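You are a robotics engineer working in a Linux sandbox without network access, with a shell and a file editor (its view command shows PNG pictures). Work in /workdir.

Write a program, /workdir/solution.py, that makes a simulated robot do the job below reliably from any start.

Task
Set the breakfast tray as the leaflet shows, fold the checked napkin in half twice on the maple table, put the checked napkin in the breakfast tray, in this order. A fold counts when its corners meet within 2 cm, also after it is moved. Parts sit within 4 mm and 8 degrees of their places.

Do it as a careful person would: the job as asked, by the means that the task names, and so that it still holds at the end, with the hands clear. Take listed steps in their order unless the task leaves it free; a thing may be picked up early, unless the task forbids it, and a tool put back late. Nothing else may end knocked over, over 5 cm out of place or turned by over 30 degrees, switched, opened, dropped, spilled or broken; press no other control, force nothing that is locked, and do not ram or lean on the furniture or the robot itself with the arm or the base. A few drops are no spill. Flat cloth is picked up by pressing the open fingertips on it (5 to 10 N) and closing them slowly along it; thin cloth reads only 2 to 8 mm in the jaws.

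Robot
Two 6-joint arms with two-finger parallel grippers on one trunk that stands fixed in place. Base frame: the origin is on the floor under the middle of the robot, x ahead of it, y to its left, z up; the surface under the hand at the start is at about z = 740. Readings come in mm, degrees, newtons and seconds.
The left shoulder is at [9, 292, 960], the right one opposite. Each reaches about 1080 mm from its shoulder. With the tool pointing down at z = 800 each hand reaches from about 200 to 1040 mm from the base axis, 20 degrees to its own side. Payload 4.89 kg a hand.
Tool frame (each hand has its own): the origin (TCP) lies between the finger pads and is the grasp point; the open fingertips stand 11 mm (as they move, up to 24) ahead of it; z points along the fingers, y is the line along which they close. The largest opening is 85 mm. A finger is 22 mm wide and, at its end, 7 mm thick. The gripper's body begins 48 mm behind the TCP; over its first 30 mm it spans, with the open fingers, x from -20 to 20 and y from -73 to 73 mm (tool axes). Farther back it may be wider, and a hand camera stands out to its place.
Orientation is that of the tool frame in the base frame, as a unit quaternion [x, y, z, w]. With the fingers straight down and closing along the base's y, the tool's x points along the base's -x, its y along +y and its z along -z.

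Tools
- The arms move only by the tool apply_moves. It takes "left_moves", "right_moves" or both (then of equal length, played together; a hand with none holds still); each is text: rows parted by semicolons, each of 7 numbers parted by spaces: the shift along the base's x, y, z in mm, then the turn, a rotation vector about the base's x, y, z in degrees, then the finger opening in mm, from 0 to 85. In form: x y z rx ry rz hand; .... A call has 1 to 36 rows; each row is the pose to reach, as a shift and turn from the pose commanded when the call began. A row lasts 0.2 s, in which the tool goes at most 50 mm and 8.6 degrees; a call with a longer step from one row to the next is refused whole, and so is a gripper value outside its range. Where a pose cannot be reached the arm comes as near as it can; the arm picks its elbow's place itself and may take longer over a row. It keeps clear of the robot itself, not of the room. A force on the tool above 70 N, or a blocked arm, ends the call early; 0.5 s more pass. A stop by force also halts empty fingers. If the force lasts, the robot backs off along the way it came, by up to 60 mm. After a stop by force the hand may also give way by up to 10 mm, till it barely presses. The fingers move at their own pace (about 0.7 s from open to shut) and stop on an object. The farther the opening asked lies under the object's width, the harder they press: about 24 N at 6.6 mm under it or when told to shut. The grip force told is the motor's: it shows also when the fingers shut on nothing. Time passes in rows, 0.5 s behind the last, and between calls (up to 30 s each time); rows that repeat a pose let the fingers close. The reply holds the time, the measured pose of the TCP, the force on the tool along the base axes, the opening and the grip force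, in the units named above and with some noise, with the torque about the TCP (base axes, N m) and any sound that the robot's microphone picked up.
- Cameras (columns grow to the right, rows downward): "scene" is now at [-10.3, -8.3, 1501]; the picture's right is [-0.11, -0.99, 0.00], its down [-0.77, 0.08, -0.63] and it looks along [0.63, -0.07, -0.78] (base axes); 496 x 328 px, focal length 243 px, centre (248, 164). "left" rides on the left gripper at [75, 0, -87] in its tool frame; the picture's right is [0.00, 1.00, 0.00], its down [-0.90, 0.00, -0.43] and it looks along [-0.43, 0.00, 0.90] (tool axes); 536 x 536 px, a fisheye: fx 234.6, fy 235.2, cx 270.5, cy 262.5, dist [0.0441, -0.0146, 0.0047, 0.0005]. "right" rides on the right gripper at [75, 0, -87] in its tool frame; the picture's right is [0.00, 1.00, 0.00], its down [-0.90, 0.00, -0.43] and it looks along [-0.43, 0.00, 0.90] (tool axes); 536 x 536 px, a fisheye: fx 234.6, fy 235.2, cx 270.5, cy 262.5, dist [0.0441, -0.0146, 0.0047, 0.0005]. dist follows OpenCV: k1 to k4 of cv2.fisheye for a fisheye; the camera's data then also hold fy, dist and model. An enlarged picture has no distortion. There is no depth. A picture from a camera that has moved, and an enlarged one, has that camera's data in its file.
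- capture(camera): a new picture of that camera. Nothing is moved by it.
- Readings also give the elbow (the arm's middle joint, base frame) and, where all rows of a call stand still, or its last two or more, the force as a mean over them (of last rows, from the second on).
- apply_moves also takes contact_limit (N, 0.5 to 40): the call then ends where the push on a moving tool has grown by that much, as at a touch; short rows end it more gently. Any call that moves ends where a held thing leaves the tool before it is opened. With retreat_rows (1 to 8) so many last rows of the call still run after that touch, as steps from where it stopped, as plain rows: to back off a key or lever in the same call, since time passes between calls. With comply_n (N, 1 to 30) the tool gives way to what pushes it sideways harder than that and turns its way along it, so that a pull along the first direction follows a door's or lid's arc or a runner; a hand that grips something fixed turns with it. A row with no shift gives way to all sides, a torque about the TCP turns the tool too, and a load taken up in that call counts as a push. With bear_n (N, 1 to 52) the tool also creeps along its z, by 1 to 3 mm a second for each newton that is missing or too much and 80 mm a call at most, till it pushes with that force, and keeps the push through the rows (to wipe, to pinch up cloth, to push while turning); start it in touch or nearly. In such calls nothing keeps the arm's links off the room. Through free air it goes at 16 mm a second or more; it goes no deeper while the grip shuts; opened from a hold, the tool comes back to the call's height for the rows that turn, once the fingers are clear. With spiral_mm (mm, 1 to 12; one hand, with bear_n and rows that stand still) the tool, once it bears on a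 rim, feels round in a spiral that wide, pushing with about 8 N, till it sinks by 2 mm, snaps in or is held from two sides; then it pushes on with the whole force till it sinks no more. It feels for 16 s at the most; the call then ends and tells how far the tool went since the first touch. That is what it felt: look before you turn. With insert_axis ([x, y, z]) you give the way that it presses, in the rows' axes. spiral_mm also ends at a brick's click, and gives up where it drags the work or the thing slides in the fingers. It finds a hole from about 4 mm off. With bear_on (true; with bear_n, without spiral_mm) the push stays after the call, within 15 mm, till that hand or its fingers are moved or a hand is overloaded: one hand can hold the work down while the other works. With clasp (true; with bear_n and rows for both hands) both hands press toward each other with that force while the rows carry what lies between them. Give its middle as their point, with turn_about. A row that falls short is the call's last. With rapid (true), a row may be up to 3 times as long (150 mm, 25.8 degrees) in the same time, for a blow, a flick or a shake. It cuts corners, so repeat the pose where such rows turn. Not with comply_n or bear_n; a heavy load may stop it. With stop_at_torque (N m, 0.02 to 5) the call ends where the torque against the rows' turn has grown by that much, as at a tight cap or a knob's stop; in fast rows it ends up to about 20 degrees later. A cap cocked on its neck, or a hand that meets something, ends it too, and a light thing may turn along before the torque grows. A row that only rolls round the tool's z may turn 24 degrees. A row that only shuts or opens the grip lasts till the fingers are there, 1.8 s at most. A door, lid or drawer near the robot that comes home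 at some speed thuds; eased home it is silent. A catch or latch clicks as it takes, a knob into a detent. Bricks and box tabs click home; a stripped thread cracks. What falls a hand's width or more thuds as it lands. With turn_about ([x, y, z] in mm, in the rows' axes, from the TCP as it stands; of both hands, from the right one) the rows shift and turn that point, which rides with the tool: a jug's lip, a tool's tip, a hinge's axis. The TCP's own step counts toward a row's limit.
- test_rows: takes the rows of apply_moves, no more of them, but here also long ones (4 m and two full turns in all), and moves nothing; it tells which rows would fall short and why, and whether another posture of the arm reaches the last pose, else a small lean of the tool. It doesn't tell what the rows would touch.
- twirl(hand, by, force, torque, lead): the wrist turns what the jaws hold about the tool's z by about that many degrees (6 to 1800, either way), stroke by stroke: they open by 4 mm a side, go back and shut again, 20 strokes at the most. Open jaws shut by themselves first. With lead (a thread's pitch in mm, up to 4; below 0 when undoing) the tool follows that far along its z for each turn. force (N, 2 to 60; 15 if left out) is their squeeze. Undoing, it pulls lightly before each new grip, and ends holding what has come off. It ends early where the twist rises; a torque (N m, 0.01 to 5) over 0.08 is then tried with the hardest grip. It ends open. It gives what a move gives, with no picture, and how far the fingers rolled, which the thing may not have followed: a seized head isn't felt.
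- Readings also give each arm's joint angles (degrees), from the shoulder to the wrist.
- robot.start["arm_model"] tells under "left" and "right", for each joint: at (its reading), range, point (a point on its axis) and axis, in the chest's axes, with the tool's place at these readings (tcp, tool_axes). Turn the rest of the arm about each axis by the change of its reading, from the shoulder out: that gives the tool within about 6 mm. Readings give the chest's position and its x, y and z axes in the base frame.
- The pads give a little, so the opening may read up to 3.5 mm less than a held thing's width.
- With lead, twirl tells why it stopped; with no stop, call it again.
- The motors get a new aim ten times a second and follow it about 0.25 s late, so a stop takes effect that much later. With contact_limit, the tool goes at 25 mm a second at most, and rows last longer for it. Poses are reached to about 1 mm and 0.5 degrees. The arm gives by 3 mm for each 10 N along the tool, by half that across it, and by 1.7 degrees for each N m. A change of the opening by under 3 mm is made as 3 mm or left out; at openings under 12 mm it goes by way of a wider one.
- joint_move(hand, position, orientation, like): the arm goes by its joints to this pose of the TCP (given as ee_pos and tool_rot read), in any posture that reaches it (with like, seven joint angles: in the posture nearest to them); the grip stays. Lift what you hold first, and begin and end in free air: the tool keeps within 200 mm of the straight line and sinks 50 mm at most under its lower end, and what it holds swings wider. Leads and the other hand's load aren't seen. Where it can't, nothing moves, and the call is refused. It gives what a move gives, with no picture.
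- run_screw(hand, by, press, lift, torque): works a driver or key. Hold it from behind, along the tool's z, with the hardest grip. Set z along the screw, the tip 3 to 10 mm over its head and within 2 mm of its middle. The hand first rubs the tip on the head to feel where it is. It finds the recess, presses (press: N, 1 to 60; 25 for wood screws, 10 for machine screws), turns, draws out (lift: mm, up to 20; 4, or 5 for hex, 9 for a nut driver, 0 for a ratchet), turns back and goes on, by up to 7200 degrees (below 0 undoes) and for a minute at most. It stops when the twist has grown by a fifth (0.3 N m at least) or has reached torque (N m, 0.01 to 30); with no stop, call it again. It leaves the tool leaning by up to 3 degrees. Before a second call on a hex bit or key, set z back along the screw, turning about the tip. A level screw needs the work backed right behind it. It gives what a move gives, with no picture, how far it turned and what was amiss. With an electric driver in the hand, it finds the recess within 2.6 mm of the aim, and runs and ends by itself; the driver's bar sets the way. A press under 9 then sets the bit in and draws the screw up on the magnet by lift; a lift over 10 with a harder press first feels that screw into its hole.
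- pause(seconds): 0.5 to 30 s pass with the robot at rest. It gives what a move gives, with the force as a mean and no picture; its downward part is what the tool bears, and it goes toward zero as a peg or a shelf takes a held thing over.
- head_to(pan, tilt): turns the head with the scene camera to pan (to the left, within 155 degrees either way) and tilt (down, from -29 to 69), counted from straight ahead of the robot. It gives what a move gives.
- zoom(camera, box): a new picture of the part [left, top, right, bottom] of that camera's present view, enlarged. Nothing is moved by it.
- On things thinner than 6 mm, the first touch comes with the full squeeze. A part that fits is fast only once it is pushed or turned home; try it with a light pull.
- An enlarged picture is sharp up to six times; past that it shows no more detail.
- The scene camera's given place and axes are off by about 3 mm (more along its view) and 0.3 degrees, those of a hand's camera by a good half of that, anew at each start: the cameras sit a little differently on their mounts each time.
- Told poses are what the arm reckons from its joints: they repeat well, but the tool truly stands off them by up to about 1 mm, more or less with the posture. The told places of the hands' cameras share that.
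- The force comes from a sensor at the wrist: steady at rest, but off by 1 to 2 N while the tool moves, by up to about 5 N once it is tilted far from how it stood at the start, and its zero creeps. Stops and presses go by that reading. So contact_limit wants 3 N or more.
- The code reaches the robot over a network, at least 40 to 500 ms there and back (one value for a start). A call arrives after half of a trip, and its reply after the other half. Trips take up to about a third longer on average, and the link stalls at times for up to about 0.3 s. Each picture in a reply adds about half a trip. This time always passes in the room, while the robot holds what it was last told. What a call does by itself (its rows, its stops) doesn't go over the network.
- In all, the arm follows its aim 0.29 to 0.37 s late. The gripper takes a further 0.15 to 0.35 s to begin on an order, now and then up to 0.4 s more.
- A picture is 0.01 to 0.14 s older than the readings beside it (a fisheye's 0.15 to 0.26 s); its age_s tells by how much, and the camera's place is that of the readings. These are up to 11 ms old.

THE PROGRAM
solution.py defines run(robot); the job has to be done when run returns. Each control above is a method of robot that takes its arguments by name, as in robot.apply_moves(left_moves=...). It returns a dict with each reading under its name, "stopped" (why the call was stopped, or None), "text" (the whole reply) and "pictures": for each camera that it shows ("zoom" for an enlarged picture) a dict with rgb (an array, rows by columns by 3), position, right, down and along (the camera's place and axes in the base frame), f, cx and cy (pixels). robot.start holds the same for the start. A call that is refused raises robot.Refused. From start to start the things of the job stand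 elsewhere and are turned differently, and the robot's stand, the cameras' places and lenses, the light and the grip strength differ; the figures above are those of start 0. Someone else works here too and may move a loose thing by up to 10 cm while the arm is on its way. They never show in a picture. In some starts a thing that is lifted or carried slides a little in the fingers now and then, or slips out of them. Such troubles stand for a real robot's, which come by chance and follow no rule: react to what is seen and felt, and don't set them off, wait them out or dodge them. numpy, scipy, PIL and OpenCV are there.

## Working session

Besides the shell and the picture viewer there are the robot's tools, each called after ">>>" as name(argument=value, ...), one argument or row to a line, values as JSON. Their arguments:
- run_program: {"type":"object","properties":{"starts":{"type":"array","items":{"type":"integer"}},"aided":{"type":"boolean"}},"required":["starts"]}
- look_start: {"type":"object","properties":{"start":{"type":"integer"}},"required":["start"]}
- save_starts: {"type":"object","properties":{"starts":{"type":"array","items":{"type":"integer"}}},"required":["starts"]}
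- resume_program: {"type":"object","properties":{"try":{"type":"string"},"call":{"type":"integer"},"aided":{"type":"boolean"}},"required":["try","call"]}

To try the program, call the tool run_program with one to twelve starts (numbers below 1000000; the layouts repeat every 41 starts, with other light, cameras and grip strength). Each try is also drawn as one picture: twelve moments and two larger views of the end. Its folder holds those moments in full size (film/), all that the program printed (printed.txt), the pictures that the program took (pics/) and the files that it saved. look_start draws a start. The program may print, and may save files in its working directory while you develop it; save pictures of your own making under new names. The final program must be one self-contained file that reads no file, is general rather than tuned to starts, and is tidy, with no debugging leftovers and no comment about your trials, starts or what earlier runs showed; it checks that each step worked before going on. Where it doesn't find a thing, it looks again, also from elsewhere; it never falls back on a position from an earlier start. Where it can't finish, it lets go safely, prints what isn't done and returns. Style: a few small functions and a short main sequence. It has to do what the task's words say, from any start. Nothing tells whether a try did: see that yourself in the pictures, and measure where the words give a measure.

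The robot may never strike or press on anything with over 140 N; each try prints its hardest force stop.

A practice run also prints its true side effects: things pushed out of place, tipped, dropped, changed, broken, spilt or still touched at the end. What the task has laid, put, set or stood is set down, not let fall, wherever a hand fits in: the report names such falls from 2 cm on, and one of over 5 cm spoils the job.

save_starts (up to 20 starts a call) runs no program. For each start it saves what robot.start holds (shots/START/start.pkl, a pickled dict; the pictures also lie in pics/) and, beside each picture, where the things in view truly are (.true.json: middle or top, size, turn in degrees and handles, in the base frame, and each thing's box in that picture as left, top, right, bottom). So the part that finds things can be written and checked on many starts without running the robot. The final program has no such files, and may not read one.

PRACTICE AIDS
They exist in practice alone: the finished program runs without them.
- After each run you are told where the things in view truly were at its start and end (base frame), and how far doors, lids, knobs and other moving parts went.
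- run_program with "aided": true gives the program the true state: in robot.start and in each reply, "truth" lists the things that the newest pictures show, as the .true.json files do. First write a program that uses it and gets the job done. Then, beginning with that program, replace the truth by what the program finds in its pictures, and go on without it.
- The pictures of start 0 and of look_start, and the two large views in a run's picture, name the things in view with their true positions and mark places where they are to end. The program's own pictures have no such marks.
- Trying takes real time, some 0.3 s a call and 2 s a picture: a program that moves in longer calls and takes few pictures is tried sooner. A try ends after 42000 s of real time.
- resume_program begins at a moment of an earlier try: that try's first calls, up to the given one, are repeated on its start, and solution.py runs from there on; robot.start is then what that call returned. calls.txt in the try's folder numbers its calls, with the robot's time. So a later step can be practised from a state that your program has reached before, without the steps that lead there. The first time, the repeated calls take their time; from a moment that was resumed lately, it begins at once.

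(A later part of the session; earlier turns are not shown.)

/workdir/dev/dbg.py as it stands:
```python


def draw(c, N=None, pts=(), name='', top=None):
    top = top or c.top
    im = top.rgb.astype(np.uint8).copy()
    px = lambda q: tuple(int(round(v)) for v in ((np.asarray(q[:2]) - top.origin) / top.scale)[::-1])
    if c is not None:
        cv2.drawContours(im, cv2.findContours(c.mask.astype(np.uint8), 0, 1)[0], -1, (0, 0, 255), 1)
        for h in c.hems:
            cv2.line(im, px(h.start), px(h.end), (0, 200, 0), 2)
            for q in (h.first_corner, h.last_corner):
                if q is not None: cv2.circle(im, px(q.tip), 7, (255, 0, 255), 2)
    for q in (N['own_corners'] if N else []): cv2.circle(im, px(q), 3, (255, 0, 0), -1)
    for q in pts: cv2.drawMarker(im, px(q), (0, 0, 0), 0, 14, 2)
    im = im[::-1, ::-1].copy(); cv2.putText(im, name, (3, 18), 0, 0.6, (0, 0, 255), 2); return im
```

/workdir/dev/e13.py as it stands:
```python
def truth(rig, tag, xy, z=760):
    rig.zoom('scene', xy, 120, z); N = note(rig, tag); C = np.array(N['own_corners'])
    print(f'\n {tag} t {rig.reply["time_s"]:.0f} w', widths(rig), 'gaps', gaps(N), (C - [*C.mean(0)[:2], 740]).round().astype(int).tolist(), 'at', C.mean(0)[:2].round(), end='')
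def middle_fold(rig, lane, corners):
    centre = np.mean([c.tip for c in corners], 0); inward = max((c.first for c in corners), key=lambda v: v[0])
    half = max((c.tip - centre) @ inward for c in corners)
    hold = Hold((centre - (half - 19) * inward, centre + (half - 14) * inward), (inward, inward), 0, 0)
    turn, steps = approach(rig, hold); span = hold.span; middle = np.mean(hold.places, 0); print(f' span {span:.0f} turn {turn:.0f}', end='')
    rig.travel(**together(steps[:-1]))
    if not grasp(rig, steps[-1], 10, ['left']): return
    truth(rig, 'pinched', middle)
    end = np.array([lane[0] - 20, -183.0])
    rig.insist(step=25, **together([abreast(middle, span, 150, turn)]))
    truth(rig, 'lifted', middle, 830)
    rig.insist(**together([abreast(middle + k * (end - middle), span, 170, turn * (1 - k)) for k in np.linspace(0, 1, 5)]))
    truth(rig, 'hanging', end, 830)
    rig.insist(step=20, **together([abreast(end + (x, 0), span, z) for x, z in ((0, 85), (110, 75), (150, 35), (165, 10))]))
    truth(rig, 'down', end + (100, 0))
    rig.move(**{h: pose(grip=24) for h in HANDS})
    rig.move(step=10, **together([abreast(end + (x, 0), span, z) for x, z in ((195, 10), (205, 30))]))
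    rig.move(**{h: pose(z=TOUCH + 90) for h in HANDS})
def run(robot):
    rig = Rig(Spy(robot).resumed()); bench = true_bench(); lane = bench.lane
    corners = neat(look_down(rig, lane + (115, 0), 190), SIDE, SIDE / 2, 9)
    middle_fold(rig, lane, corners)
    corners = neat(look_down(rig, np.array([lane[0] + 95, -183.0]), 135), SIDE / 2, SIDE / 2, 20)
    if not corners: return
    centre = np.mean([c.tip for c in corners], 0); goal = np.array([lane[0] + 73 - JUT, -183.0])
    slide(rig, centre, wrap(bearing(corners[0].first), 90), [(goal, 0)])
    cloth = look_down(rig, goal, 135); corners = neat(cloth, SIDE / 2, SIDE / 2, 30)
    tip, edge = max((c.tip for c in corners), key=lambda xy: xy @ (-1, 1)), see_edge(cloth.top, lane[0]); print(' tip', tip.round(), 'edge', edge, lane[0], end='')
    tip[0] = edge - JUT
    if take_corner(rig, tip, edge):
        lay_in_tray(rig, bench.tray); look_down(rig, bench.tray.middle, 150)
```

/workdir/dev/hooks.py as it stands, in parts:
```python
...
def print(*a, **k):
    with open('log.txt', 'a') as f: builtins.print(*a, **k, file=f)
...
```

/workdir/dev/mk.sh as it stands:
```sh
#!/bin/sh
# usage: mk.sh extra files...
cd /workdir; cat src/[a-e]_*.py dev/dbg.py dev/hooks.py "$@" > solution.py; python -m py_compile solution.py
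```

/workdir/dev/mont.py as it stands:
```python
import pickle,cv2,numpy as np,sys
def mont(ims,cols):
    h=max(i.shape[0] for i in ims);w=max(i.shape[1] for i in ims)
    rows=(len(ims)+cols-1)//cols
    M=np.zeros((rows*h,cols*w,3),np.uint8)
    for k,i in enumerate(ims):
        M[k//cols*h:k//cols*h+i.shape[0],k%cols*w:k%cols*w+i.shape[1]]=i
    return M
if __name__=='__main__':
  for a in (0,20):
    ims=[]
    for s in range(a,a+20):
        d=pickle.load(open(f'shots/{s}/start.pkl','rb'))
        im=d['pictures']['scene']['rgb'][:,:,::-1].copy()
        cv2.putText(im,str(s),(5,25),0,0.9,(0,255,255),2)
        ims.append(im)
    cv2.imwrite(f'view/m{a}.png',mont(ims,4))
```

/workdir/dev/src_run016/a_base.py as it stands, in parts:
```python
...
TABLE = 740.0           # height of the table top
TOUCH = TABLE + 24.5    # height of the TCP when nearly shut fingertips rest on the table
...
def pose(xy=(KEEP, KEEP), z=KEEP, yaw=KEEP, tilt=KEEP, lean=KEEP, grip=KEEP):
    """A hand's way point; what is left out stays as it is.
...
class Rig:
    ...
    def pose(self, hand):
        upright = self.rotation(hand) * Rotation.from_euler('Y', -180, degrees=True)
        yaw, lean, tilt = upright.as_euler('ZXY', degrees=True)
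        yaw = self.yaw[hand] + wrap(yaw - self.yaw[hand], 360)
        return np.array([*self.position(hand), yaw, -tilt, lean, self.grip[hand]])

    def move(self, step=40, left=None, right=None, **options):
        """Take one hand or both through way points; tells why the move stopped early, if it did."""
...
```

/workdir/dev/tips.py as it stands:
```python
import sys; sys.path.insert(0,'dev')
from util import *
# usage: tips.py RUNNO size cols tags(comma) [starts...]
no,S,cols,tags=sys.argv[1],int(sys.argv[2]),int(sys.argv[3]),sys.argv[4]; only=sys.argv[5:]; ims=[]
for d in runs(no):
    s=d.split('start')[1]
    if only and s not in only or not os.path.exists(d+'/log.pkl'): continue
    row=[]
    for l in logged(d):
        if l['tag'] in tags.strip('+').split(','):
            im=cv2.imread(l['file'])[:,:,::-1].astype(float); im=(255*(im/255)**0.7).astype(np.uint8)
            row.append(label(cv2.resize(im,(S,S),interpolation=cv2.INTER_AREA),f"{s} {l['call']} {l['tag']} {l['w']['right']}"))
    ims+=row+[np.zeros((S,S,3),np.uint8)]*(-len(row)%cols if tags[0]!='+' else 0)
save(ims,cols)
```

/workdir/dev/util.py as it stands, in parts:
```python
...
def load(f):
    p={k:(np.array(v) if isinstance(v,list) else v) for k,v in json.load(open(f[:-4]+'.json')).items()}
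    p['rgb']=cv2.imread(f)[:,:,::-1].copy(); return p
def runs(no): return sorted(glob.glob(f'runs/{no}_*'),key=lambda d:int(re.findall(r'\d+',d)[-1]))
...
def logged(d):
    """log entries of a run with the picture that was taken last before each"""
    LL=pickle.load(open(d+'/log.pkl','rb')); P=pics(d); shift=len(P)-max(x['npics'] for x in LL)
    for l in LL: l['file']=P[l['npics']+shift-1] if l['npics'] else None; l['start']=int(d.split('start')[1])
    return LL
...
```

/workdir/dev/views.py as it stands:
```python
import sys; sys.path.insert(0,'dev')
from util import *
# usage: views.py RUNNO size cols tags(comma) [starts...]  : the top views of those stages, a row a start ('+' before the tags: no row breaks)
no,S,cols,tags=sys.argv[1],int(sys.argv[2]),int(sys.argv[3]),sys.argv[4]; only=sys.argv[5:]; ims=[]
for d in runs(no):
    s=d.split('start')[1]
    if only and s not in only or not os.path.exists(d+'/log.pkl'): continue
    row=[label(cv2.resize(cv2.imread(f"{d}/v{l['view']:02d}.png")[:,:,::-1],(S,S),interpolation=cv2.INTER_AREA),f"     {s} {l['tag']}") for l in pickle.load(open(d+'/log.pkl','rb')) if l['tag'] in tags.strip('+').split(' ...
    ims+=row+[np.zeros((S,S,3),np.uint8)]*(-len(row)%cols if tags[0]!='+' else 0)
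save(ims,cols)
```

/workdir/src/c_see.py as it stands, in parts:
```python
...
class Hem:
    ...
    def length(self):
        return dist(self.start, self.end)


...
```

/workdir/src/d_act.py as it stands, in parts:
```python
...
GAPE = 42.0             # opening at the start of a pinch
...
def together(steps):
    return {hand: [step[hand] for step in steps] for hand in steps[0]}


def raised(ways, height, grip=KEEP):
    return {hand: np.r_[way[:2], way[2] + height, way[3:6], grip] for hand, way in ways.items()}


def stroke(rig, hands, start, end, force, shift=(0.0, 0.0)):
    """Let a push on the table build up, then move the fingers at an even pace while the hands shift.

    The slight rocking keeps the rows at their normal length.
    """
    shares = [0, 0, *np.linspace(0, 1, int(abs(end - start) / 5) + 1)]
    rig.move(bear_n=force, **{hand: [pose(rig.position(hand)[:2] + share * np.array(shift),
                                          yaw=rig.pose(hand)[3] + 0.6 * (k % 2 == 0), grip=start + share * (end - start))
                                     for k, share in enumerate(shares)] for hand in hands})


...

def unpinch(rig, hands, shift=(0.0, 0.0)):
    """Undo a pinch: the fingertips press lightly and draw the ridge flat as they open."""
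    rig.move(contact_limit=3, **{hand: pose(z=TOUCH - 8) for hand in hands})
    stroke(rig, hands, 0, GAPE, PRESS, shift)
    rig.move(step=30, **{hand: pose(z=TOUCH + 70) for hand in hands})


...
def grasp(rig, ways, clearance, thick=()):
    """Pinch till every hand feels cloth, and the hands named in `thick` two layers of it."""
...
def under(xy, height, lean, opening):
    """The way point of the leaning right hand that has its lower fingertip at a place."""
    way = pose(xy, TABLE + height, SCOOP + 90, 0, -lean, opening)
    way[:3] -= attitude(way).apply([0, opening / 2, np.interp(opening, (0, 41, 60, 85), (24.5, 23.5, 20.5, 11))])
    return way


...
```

View /workdir/view/b.png

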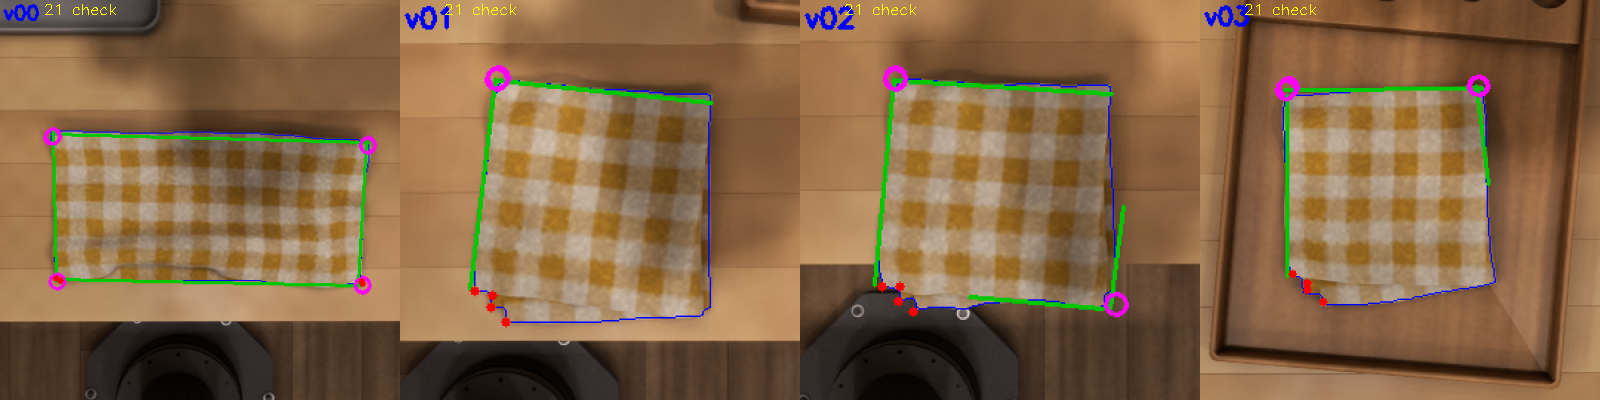

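View /workdir/view/a.png

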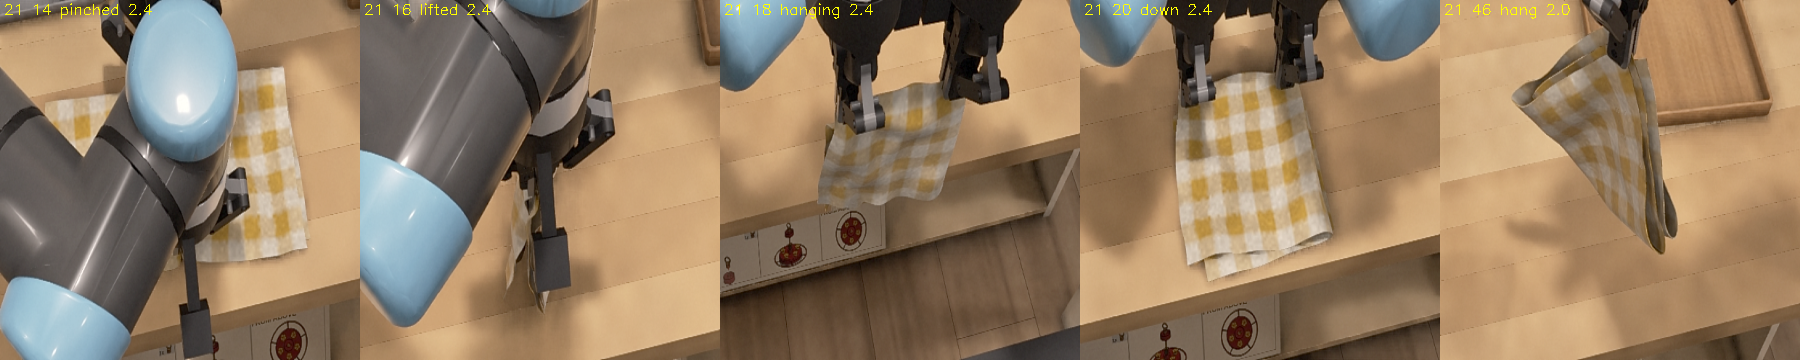

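```bash
cd /workdir; cat runs/014_start14/log.txt | cut -c1-250; cat dev/e10.py | head -20; sed -n 1,40p runs/018_start21/calls.txt | tr '\n' ';'
```

```text
start [[45.0, -69.0, 8.0], [30.0, -70.0, 1.0], [38.0, -79.0, 1.0], [42.0, -79.0, 9.0]]
F 10 v 4 force [2.0, 2.5, 10.0] went [-7.1 -9.3 27.2] along [7.9 7.2 6.4 7.9] after [12.8 10.   8.6 12. ] z [11.  1.  1. 11.] real 2170
F 7 v 12 force [1.7, 2.6, 7.7] went [-8.3 -9.9 27.2] along [8.6 8.6 8.6 8.6] after [13.4 10.6 10.6 12.7] z [12.  2.  1. 11.] real 2253
F 3 v 4 force [0.8, 1.4, 2.5] went [ -8.2 -10.4  27.7] along [12.8 12.8 12.8 12.8] after [14.2 12.1 12.8 13.4] z [11.  2.  1. 10.] real 2378
 [STOP call 33: stopped in row 5 (right hand): the force on the tool passed its limit ]F 20 v 12 force [-1.3, 1.1, 7.7] went [ 0.4  0.5 27.6] along [2.1 0.7 1.3 0. ] after [2.1 0.7 1.3 1.4] z [ 9.  1.  1. 10.] real 2497
F 10 v 50 force [1.6, 1.8, 8.9] went [ -8.  -10.2  27. ] along [7.9 9.2 9.3 8.6] after [11.4 10.6 10.7 11.3] z [10.  2.  1. 10.] real 2615

end v0 call 49 t 246 real 2638 open 0.26 top 17 [17, 12, 7, 3, 8, 15] box [151, 147] stray 4 z [7, 1, 1, 8]
import re
def run(robot):
    rig = Rig(Spy(robot).resumed()); r = robot
    rig.travel(left=pose(PARK['left'], HIGH, 0, 0, 0), right=pose((450, -200), 950, 0, 0, 0, 60))
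    for phi in (50, 70):
      for side in (1, -1):
        print('phi', phi, 'camera', 'left' if side > 0 else 'right')
        for a in (-60, -45, -25, 0, 25, 45, 60):
            row = []
            for y in (-300, -200, -100, 0, 100, 200):
                yaw = a - 90 * side; tip = np.array([321, y, 743.0]); steps = []
                for back, up, lean in ((0, 200, 0), (20, 120, phi / 2), (60, 60, phi), (60, 0, phi), (0, 0, phi)):
                    way = pose(tip[:2] - back * heading(a), tip[2] + up, yaw, 0, side * lean, 60); way[:3] -= attitude(way).apply([0, 0, 24.5]); steps.append(way)
                text = r.test_rows(**rig.rows({'right': steps}))['text']
                m = re.search(r'row (\d)[^(]*\(row \d: ([^;(]*)', text)
                row.append('ok' if 'fall short' not in text else (m.group(1) + ' ' + m.group(2)[:22] if m else text[:25]))
                if 'fall short' in text: open('texts.txt', 'a').write(f'{phi} {side} {a} {y} {text}\n')
            print(f'{a:4d} ' + '|'.join(f'{v:24s}' for v in row))
1 2.0 s apply_moves;2 3.1 s head_to;3 3.2 s capture;4 3.3 s capture;5 5.7 s apply_moves;6 5.8 s zoom;7 5.9 s zoom;8 6.0 s zoom;9 6.2 s zoom;10 8.4 s apply_moves;11 10.0 s apply_moves;12 12.1 s apply_moves;13 16.0 s apply_moves;14 18.6 s apply_moves;15 24.1 s apply_moves;16 25.5 s apply_moves;17 28.5 s apply_moves;18 30.0 s apply_moves;19 30.1 s capture;20 32.1 s apply_moves;21 32.2 s zoom;22 32.3 s zoom;23 32.5 s zoom;24 32.6 s zoom;25 33.3 s test_rows;26 37.1 s apply_moves;27 38.5 s apply_moves;28 40.0 s apply_moves;29 43.7 s apply_moves;30 46.9 s apply_moves;31 48.9 s apply_moves;32 51.8 s apply_moves;33 53.6 s apply_moves;34 55.2 s apply_moves;35 56.5 s apply_moves;36 56.6 s capture;37 58.8 s apply_moves;38 58.8 s zoom;39 59.0 s zoom;40 59.1 s zoom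;
```

```bash
cd /workdir; python - <<'E'
import re
s=open('src/d_act.py').read()
old=s[s.index("def stroke(rig"):s.index("def unpinch(")]
new='''def finger_length(opening):
    """How far the fingertips stand ahead of the TCP."""
    return float(np.interp(opening, (0, 41, 60, 72, 85), (TOUCH - TABLE, 23.5, 20.5, 16.7, 11)))


def stroke(rig, hands, start, end, force, shift=(0.0, 0.0)):
    """Let a push on the table build up, then move the fingers at an even pace while the hands shift.

    The slight rocking keeps the rows at their normal length.
    """
    def row(hand, share, rock):
        way, opening = rig.pose(hand), start + share * (end - start)
        return pose(way[:2] + share * np.array(shift), way[2] + finger_length(opening) - finger_length(start),
                    way[3] + 0.6 * rock, grip=opening)

    shares = [0, 0, *np.linspace(0, 1, int(abs(end - start) / 5) + 1)]
    rig.move(bear_n=force, **{hand: [row(hand, share, k % 2 == 0) for k, share in enumerate(shares)] for hand in hands})


def pinch(rig, ways, clearance, force, gape=GAPE):
    """Press open fingertips on the cloth and close them."""
    short = finger_length(0) - finger_length(gape)
    rig.move(**together([raised(ways, 45, gape), raised(ways, clearance - short)]))
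    rig.move(contact_limit=4, **raised(ways, -12 - short))
    stroke(rig, ways, gape, 0, force)


'''
s=s.replace(old,new).replace("np.interp(opening, (0, 41, 60, 85), (24.5, 23.5, 20.5, 11))","finger_length(opening)")
open('src/d_act.py','w').write(s)
e=open('dev/e13.py').read()
e=e.replace("    if not grasp(rig, steps[-1], 10, ['left']): return\n","    pinch(rig, steps[-1], 10, FORCE, WIDE)\n").replace("    if not corners: return\n","    if not corners or not STOW: return\n")
open('dev/e13.py','w').write("WIDE, FORCE, STOW = 70, 5, False\n"+e)
E
dev/mk.sh dev/clothlog.py dev/e13.py
```

```text
(no output)
```

>>> resume_program(
  try="017_start21",
  call=60,
  aided=true,
)

```text
start 21: the program ran to its end; ended at 122 s after 28 calls; force stops 0; side effects: none; picture: runs/019_start21/film.png
truly, at the start (base frame, mm): breakfast tray middle [691.0, -414.0, 751.0], turned -95.0 degrees; egg cup middle [737.0, 130.0, 766.0], turned -90.0 degrees; boiled egg middle [847.0, 131.0, 772.0], turned -90.0 degrees; egg cup middle [737.0, 50.0, 766.0], turned -90.0 degrees; boiled egg middle [847.0, 51.0, 772.0], turned -90.0 degrees; small salt shaker middle [652.0, 50.0, 772.0], turned -90.0 degrees; small pepper shaker middle [652.0, 130.0, 772.0], turned -90.0 degrees; checked napkin middle [774.0, -222.0, 764.0], its own corners [[820.0, -161.0, 746.0], [806.0, -273.0, 741.0], [820.0, -285.0, 741.0], [684.0, -177.0, 741.0]], 20% lying open; maple table top [722.0, -90.0, 740.0], turned -90.0 degrees; breakfast tray top [652.0, -411.0, 745.0], turned -95.0 degrees; grey side tray middle [757.0, 130.0, 749.0], turned -90.0 degrees
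truly, at the end (base frame, mm): breakfast tray middle [691.0, -414.0, 751.0], turned -95.0 degrees; egg cup middle [737.0, 130.0, 766.0], turned -90.0 degrees; boiled egg middle [847.0, 131.0, 772.0], turned -90.0 degrees; egg cup middle [737.0, 50.0, 766.0], turned -90.0 degrees; boiled egg middle [847.0, 51.0, 772.0], turned -90.0 degrees; small salt shaker middle [652.0, 50.0, 772.0], turned -90.0 degrees; small pepper shaker middle [652.0, 130.0, 772.0], turned -90.0 degrees; checked napkin middle [440.0, -181.0, 745.0], its own corners [[372.0, -113.0, 742.0], [359.0, -128.0, 743.0], [362.0, -113.0, 744.0], [419.0, -159.0, 742.0]], 26% lying open; maple table top [722.0, -90.0, 740.0], turned -90.0 degrees; breakfast tray top [652.0, -411.0, 745.0], turned -95.0 degrees; teal t-shirt middle [705.0, 450.0, 777.0], its own corners (two of the hem, then the upper outer ends) [[623.0, 440.0, 746.0], [693.0, 454.0, 745.0], [752.0, 352.0, 745.0], [647.0, 524.0, 745.0]], the middle of its top edge [794.0, 424.0, 746.0], 20% lying open; small white wash tub middle [707.0, 435.0, 782.0], turned -90.0 degrees
```

```bash
cd /workdir; cat runs/019_start21/log.txt | sed 's/, /,/g' | cut -c1-260; python dev/views.py 019 360 2 +check; cp view/a.png view/b.png; python dev/tips.py 019 360 4 pinched,lifted,hanging,down,hang; python -c "
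import cv2,numpy as np; cv2.imwrite('view/a.png',np.hstack([cv2.imread('view/a.png')[:360],cv2.imread('view/b.png')[:360,360:]]))"
```

```text
check v0 call 8 t 90 real 16 open 0.47 top 19 [2,290,6,287,291,286] box [292,140] stray 5 [[-2,-145,1],[0,-144,1],[2,146,1],[0,142,5]] span 107 turn 89 pinch [3.7,3.1]
 pinched t 102 w [3.7,3.1] gaps [22,233,13,205,217,221] [[-11,-101,1],[3,-118,1],[4,115,1],[4,103,6]] at [356. -53.]
 lifted t 104 w [3.7,3.1] gaps [18,5,39,30,14,40] [[-6,-5,42],[4,-9,27],[0,-10,30],[0,24,49]] at [358. -47.]
 hanging t 109 w [3.7,3.1] gaps [25,5,23,21,20,26] [[-2,10,69],[-6,-5,50],[-6,-2,54],[14,-4,66]] at [ 308. -107.]
 down t 113 w [3.7,3.7] gaps [21,7,74,77,15,76] [[-5,22,1],[-20,7,3],[-14,10,3],[40,-40,2]] at [ 373. -118.]
check v1 call 28 t 121 real 403 open 0.26 top 33 [20,15,73,66,10,68] box [149,149] stray 4 [[-6,15,2],[-19,0,3],[-16,15,4],[41,-31,2]]
```

View /workdir/view/a.png

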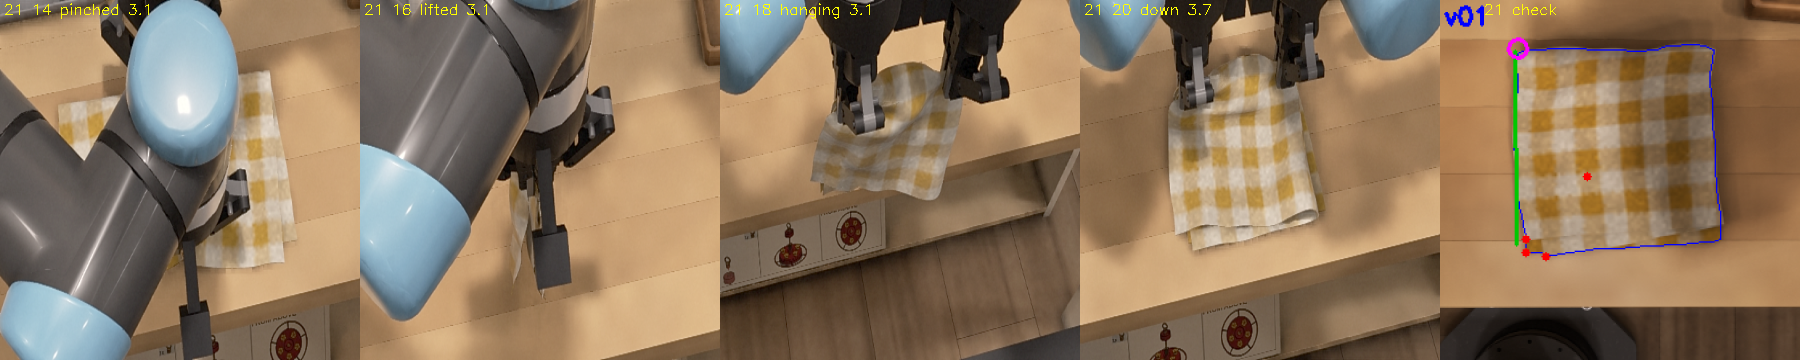

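```bash
cd /workdir
cat runs/015_start14/log.txt | cut -c1-170; cat dev/kin.py; python - <<'E'
import pickle
s=pickle.load(open('/workdir/shots/0/start.pkl','rb'))
for j in s['arm_model']['right']['joints'] if 'joints' in s['arm_model']['right'] else [s['arm_model']['right']]: print(j)
E
```

```text
phi 50 camera left
 -60 3 joint 6 at its end    |2 joint 6 at its end    |1 joint 6 at its end    |1 joint 6 at its end    |1 joint 6 at its end    |1 joint 6 at its end    
 -45 3 joint 6 at its end    |3 joint 6 at its end    |2 joint 6 at its end    |1 joint 6 at its end    |1 joint 6 at its end    |1 joint 6 at its end    
 -25 2 the arm would meet the|4 the arm would meet the|3 joint 6 at its end    |3 joint 6 at its end    |2 joint 6 at its end    |2 joint 6 at its end    
   0 2 the arm would meet the|3 the arm would meet the|4 the arm would meet the|4 the arm would meet the|4 the arm would meet the|3 the arm would meet the
  25 2 the arm would meet the|2 the arm would meet the|3 the arm would meet the|4 the arm would meet the|4 the arm would meet the|3 the arm would meet the
  45 2 the arm would meet the|2 the arm would meet the|3 the arm would meet the|3 the arm would meet the|4 the arm would meet the|4 the arm would meet the
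  60 2 the arm would meet the|3 the arm would meet the|3 the arm would meet the|3 the arm would meet the|4 the arm would meet the|4 the arm would meet the
phi 50 camera right
 -60 ok                      |ok                      |ok                      |3 the arm would meet the|3 the arm would meet the|3 the arm would meet the
 -45 ok                      |ok                      |ok                      |3 the arm would meet the|3 the arm would meet the|3 the arm would meet the
 -25 2 the arm would meet the|4 the arm would meet the|4 the arm would meet the|4 the arm would meet the|3 the arm would meet the|3 the arm would meet the
   0 2 the arm would meet the|3 the arm would meet the|4 the arm would meet the|4 the arm would meet the|4 the arm would meet the|3 the arm would meet the
  25 2 the arm would meet the|2 the arm would meet the|3 the arm would meet the|4 the arm would meet the|4 the arm would meet the|4 the arm would meet the
  45 2 the arm would meet the|2 the arm would meet the|3 the arm would meet the|3 the arm would meet the|4 the arm would meet the|4 the arm would meet the
  60 2 joint 6 at its end    |2 the arm would meet the|3 the arm would meet the|3 the arm would meet the|4 the arm would meet the|4 the arm would meet the
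phi 70 camera left
 -60 2 joint 6 at its end    |2 joint 6 at its end    |1 joint 6 at its end    |1 joint 6 at its end    |1 joint 6 at its end    |1 joint 6 at its end    
 -45 3 joint 6 at its end    |2 joint 6 at its end    |2 joint 6 at its end    |1 joint 6 at its end    |1 joint 6 at its end    |1 joint 6 at its end    
 -25 2 the arm would meet the|3 joint 6 at its end    |3 joint 6 at its end    |2 joint 6 at its end    |2 joint 6 at its end    |2 joint 6 at its end    
   0 2 the arm would meet the|2 the arm would meet the|3 the arm would meet the|3 the arm would meet the|3 the arm would meet the|2 the arm would meet the
  25 2 the arm would meet the|2 the arm would meet the|3 the arm would meet the|3 the arm would meet the|3 the arm would meet the|2 the arm would meet the
  45 2 the arm would meet the|2 the arm would meet the|2 the arm would meet the|3 the arm would meet the|3 the arm would meet the|3 the arm would meet the
  60 2 the arm would meet the|2 the arm would meet the|2 the arm would meet the|3 the arm would meet the|3 the arm would meet the|3 the arm would meet the
phi 70 camera right
 -60 4 the arm would meet the|4 the arm would meet the|4 the arm would meet the|3 the arm would meet the|3 the arm would meet the|3 the arm would meet the
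 -45 3 the arm would meet the|3 the arm would meet the|4 the arm would meet the|3 the arm would meet the|3 the arm would meet the|2 the arm would meet the
 -25 2 the arm would meet the|3 the arm would meet the|3 the arm would meet the|3 the arm would meet the|3 the arm would meet the|2 the arm would meet the
   0 2 the arm would meet the|2 the arm would meet the|3 the arm would meet the|3 the arm would meet the|3 the arm would meet the|2 the arm would meet the
  25 2 the arm would meet the|2 the arm would meet the|3 the arm would meet the|3 the arm would meet the|3 the arm would meet the|3 the arm would meet the
  45 2 the arm would meet the|2 the arm would meet the|2 the arm would meet the|3 the arm would meet the|3 the arm would meet the|3 the arm would meet the
  60 2 joint 6 at its end    |2 the arm would meet the|2 the arm would meet the|3 the arm would meet the|3 the arm would meet the|3 the arm would meet the
import numpy as np
from scipy.spatial.transform import Rotation as Rot
class Arm:
    def __init__(s,m,chest):
        k=[0,1,3,4,5,6]
        s.q0=np.radians(np.array(m['at'])[k]); s.lim=np.radians(np.array(m['range'])[k])
        s.pt=np.array(m['point'])[k]+chest; s.ax=np.array(m['axis'])[k]; s.ax/=np.linalg.norm(s.ax,axis=1)[:,None]
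        s.tcp=np.array(m['tcp'])+chest; s.R0=Rot.from_matrix(np.array(m['tool_axes']).T).as_matrix()
    def fk(s,q):
        R=np.eye(3);t=np.zeros(3);P=[];A=[]
        for i in range(6):
            P.append(R@s.pt[i]+t);A.append(R@s.ax[i])
            Q=Rot.from_rotvec(s.ax[i]*(q[i]-s.q0[i])).as_matrix()
            t=t+R@(s.pt[i]-Q@s.pt[i]);R=R@Q
        return R@s.tcp+t,R@s.R0,np.array(P),np.array(A)
    def ik(s,p,R,q):
        q=q.copy()
        for it in range(60):
            p1,R1,P,A=s.fk(q)
            e=np.r_[p-p1,300*Rot.from_matrix(R@R1.T).as_rotvec()]
            if np.linalg.norm(e)<0.3: return q,True
            J=np.r_[np.cross(A,p1-P).T,300*A.T]
            d=np.linalg.solve(J.T@J+100*np.eye(6),J.T@e)
            q+=d*min(1,0.4/np.abs(d).max())
        return q,False
def tool(yaw,tilt=0):
    return Rot.from_euler('ZY',[yaw,180-tilt],degrees=True).as_matrix()
{'at': [-18.1, -5.57, 0.0, 110.39, 104.8, 89.93, -18.05], 'range': [[-170.0, 170.0], [-95.0, 112.0], [0.0, 0.0], [2.0, 164.0], [-66.0, 273.0], [-170.0, 170.0], [-175.0, 175.0]], 'point': [[60.0, -420.0, 0.0], [102.9, -288.8, 0.0], [102.9, -288.8, 0.0], [23.0, -400.5, 423.0], [383.2, -518.3, 322.7], [422.6, -397.6, 322.7], [517.7, -428.5, 222.7]], 'axis': [[0.0, 0.0, 1.0], [0.3107, 0.9505, 0.0], [0.0, 0.0, 0.0], [0.3107, 0.9505, 0.0], [-0.3107, -0.9505, 0.0], [-0.9505, 0.3107, 0.0002], [0.0001, 0.0012, -1.0]], 'slides': [False, False, False, False, False, False, False], 'tcp': [517.7, -428.3, 80.7], 'tool_axes': [[-1.0, 0.0008, -0.0001], [0.0008, 1.0, 0.0012], [0.0001, 0.0012, -1.0]]}
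```

```bash
cd /workdir; cat > dev/t_fold1.py <<'E'
import sys,re; sys.path.insert(0,'dev')
from util import *
for no in sys.argv[1:]:
  for d in runs(no):
    if not os.path.exists(d+'/log.pkl'): continue
    L=pickle.load(open(d+'/log.pkl','rb')); T=open(d+'/log.txt').read()
    for a,b in zip(L,L[1:]):
        if a['tag']=='half' and b['tag'] in('check','fold1'):
            A=np.array(a['N']['own_corners']); B=np.array(b['N']['own_corners']); ly=np.argsort(A[:,2])[:2]; he=np.argsort(A[:,2])[2:]
            if np.ptp(A[ly,1])<200: continue
            ly=ly[np.argsort(-A[ly,1])]; he=he[np.argsort(-A[he,1])]
            line=[l for l in T.split('\n') if l.startswith('half') and f'call {a["call"]} ' in l][0]; seen=np.array(eval(re.search(r'seen (\[\[.*?\]\])',line).group(1))); tr=np.array(eval(re.search(r'true (\[\[.*?\]\])',line).group(1)))
            hands=np.array([a['pose'][h][:3] for h in('left','right')]); f=lambda v: str(np.round(v).astype(int).tolist()).replace(' ','')
            print(d[5:].ljust(12), 'seen-true',f(seen-tr[ly,:2]).ljust(18),'held-hand',f(A[he]-hands+[0,0,24.5]).ljust(28),'lying moved',f((B-A)[ly,:2]).ljust(18),'held-seen',f((B[he]-(A-tr)[he])[:,:2]-seen).ljust(20),'gap',f(B[he]-B[ly]))
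E
python dev/t_fold1.py 010 017; python - <<'E'
import json,glob,numpy as np
seen={}
for s in range(40):
    T={}
    for f in glob.glob(f'/workdir/shots/{s}/pics/*.true.json'):
        for t in json.load(open(f))['things']: T[t['name']+('_top' if 'top' in t else '')]=t
    if 'maple table_top' not in T: continue
    tb=T['maple table_top']['top']
    for n,t in T.items():
        if 'centre' in t and not any(k in n for k in('egg','shaker','napkin','tray')):
            seen.setdefault(n,[]).append((round(t['centre'][0]-tb[0]+400),round(t['centre'][1]-tb[1]),t.get('size'),t.get('yaw')))
for n,v in seen.items(): print(n,len(v),'depth',min(a[0] for a in v),max(a[0] for a in v),'y-ty',min(a[1] for a in v),max(a[1] for a in v),v[0][2:])
E
```

```text
017_start0   seen-true [[-2,3],[0,0]]     held-hand [[-4,12,-14],[-4,-16,-15]]   lying moved [[0,3],[-9,1]]     held-seen [[-3,-2],[0,-1]]     gap [[-5,-2,1],[9,-2,1]]
017_start0   seen-true [[2,-1],[-5,1]]    held-hand [[-6,12,-12],[-17,-20,3]]    lying moved [[0,-1],[-10,-5]]  held-seen [[-15,-9],[-15,-8]]  gap [[-13,-9,0],[-10,-2,8]]
017_start0   seen-true [[0,0],[-6,2]]     held-hand [[-7,11,-13],[-11,-16,-10]]  lying moved [[21,-4],[-10,-7]] held-seen [[2,-6],[-1,0]]      gap [[-19,-2,-1],[3,9,1]]
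017_start1   seen-true [[3,-1],[-33,-29]] held-hand [[-9,5,-11],[-1,-15,-7]]     lying moved [[8,7],[-4,3]]     held-seen [[15,-15],[3,4]]     gap [[10,-23,-4],[-26,-28,-6]]
017_start2   seen-true [[0,2],[-4,4]]     held-hand [[-10,16,-11],[-7,-7,-13]]   lying moved [[-3,2],[-1,-2]]   held-seen [[0,6],[-1,1]]       gap [[3,6,0],[-4,7,0]]
017_start3   seen-true [[-3,5],[0,0]]     held-hand [[-6,12,-10],[-7,-14,-12]]   lying moved [[-4,1],[1,-1]]    held-seen [[0,-1],[0,-2]]      gap [[1,3,4],[-1,-1,1]]
017_start9   seen-true [[2,-2],[-14,-9]]  held-hand [[-10,16,-10],[-6,-15,-14]]  lying moved [[3,0],[-13,-9]]   held-seen [[3,4],[-1,-1]]      gap [[2,2,2],[-2,-1,2]]
017_start9   seen-true [[2,3],[-1,-5]]    held-hand [[-9,14,-11],[-12,-13,-10]]  lying moved [[1,3],[-6,-2]]    held-seen [[8,3],[-3,2]]       gap [[9,3,0],[2,-1,2]]
017_start12  seen-true [[7,2],[1,3]]      held-hand [[-6,14,-14],[0,-20,-1]]     lying moved [[-6,-2],[-7,0]]   held-seen [[-2,-2],[1,-5]]     gap [[11,2,1],[9,-2,2]]
017_start21  seen-true [[2,1],[-3,0]]     held-hand [[-9,13,-12],[-8,-14,-8]]    lying moved [[3,1],[-5,0]]     held-seen [[-1,-4],[-4,-1]]    gap [[-2,-4,4],[-2,-1,0]]
017_start24  seen-true [[-5,0],[2,0]]     held-hand [[-6,14,-13],[-2,-16,-7]]    lying moved [[0,2],[0,-3]]     held-seen [[-1,-1],[5,-4]]     gap [[-6,-3,2],[7,-1,2]]
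017_start28  seen-true [[1,0],[-9,-3]]    held-hand [[-3,13,-15],[-1,-20,-2]]    lying moved [[-11,-5],[3,-3]]  held-seen [[-1,0],[15,-6]]     gap [[11,5,-3],[3,-6,0]]
017_start33  seen-true [[3,-2],[0,1]]     held-hand [[-11,17,-11],[-4,-10,-15]]  lying moved [[-3,1],[1,-1]]    held-seen [[1,-1],[29,-1]]     gap [[7,-4,1],[28,1,1]]
teal t-shirt 13 depth 383 384 y-ty 539 540 (None, None)
small white wash tub 13 depth 385 385 y-ty 525 525 ([220.0, 260.0, 85.0], -90.0)
fire extinguisher 1 depth 599 599 y-ty 1001 1001 ([198.0, 166.0, 507.0], 0.0)
```

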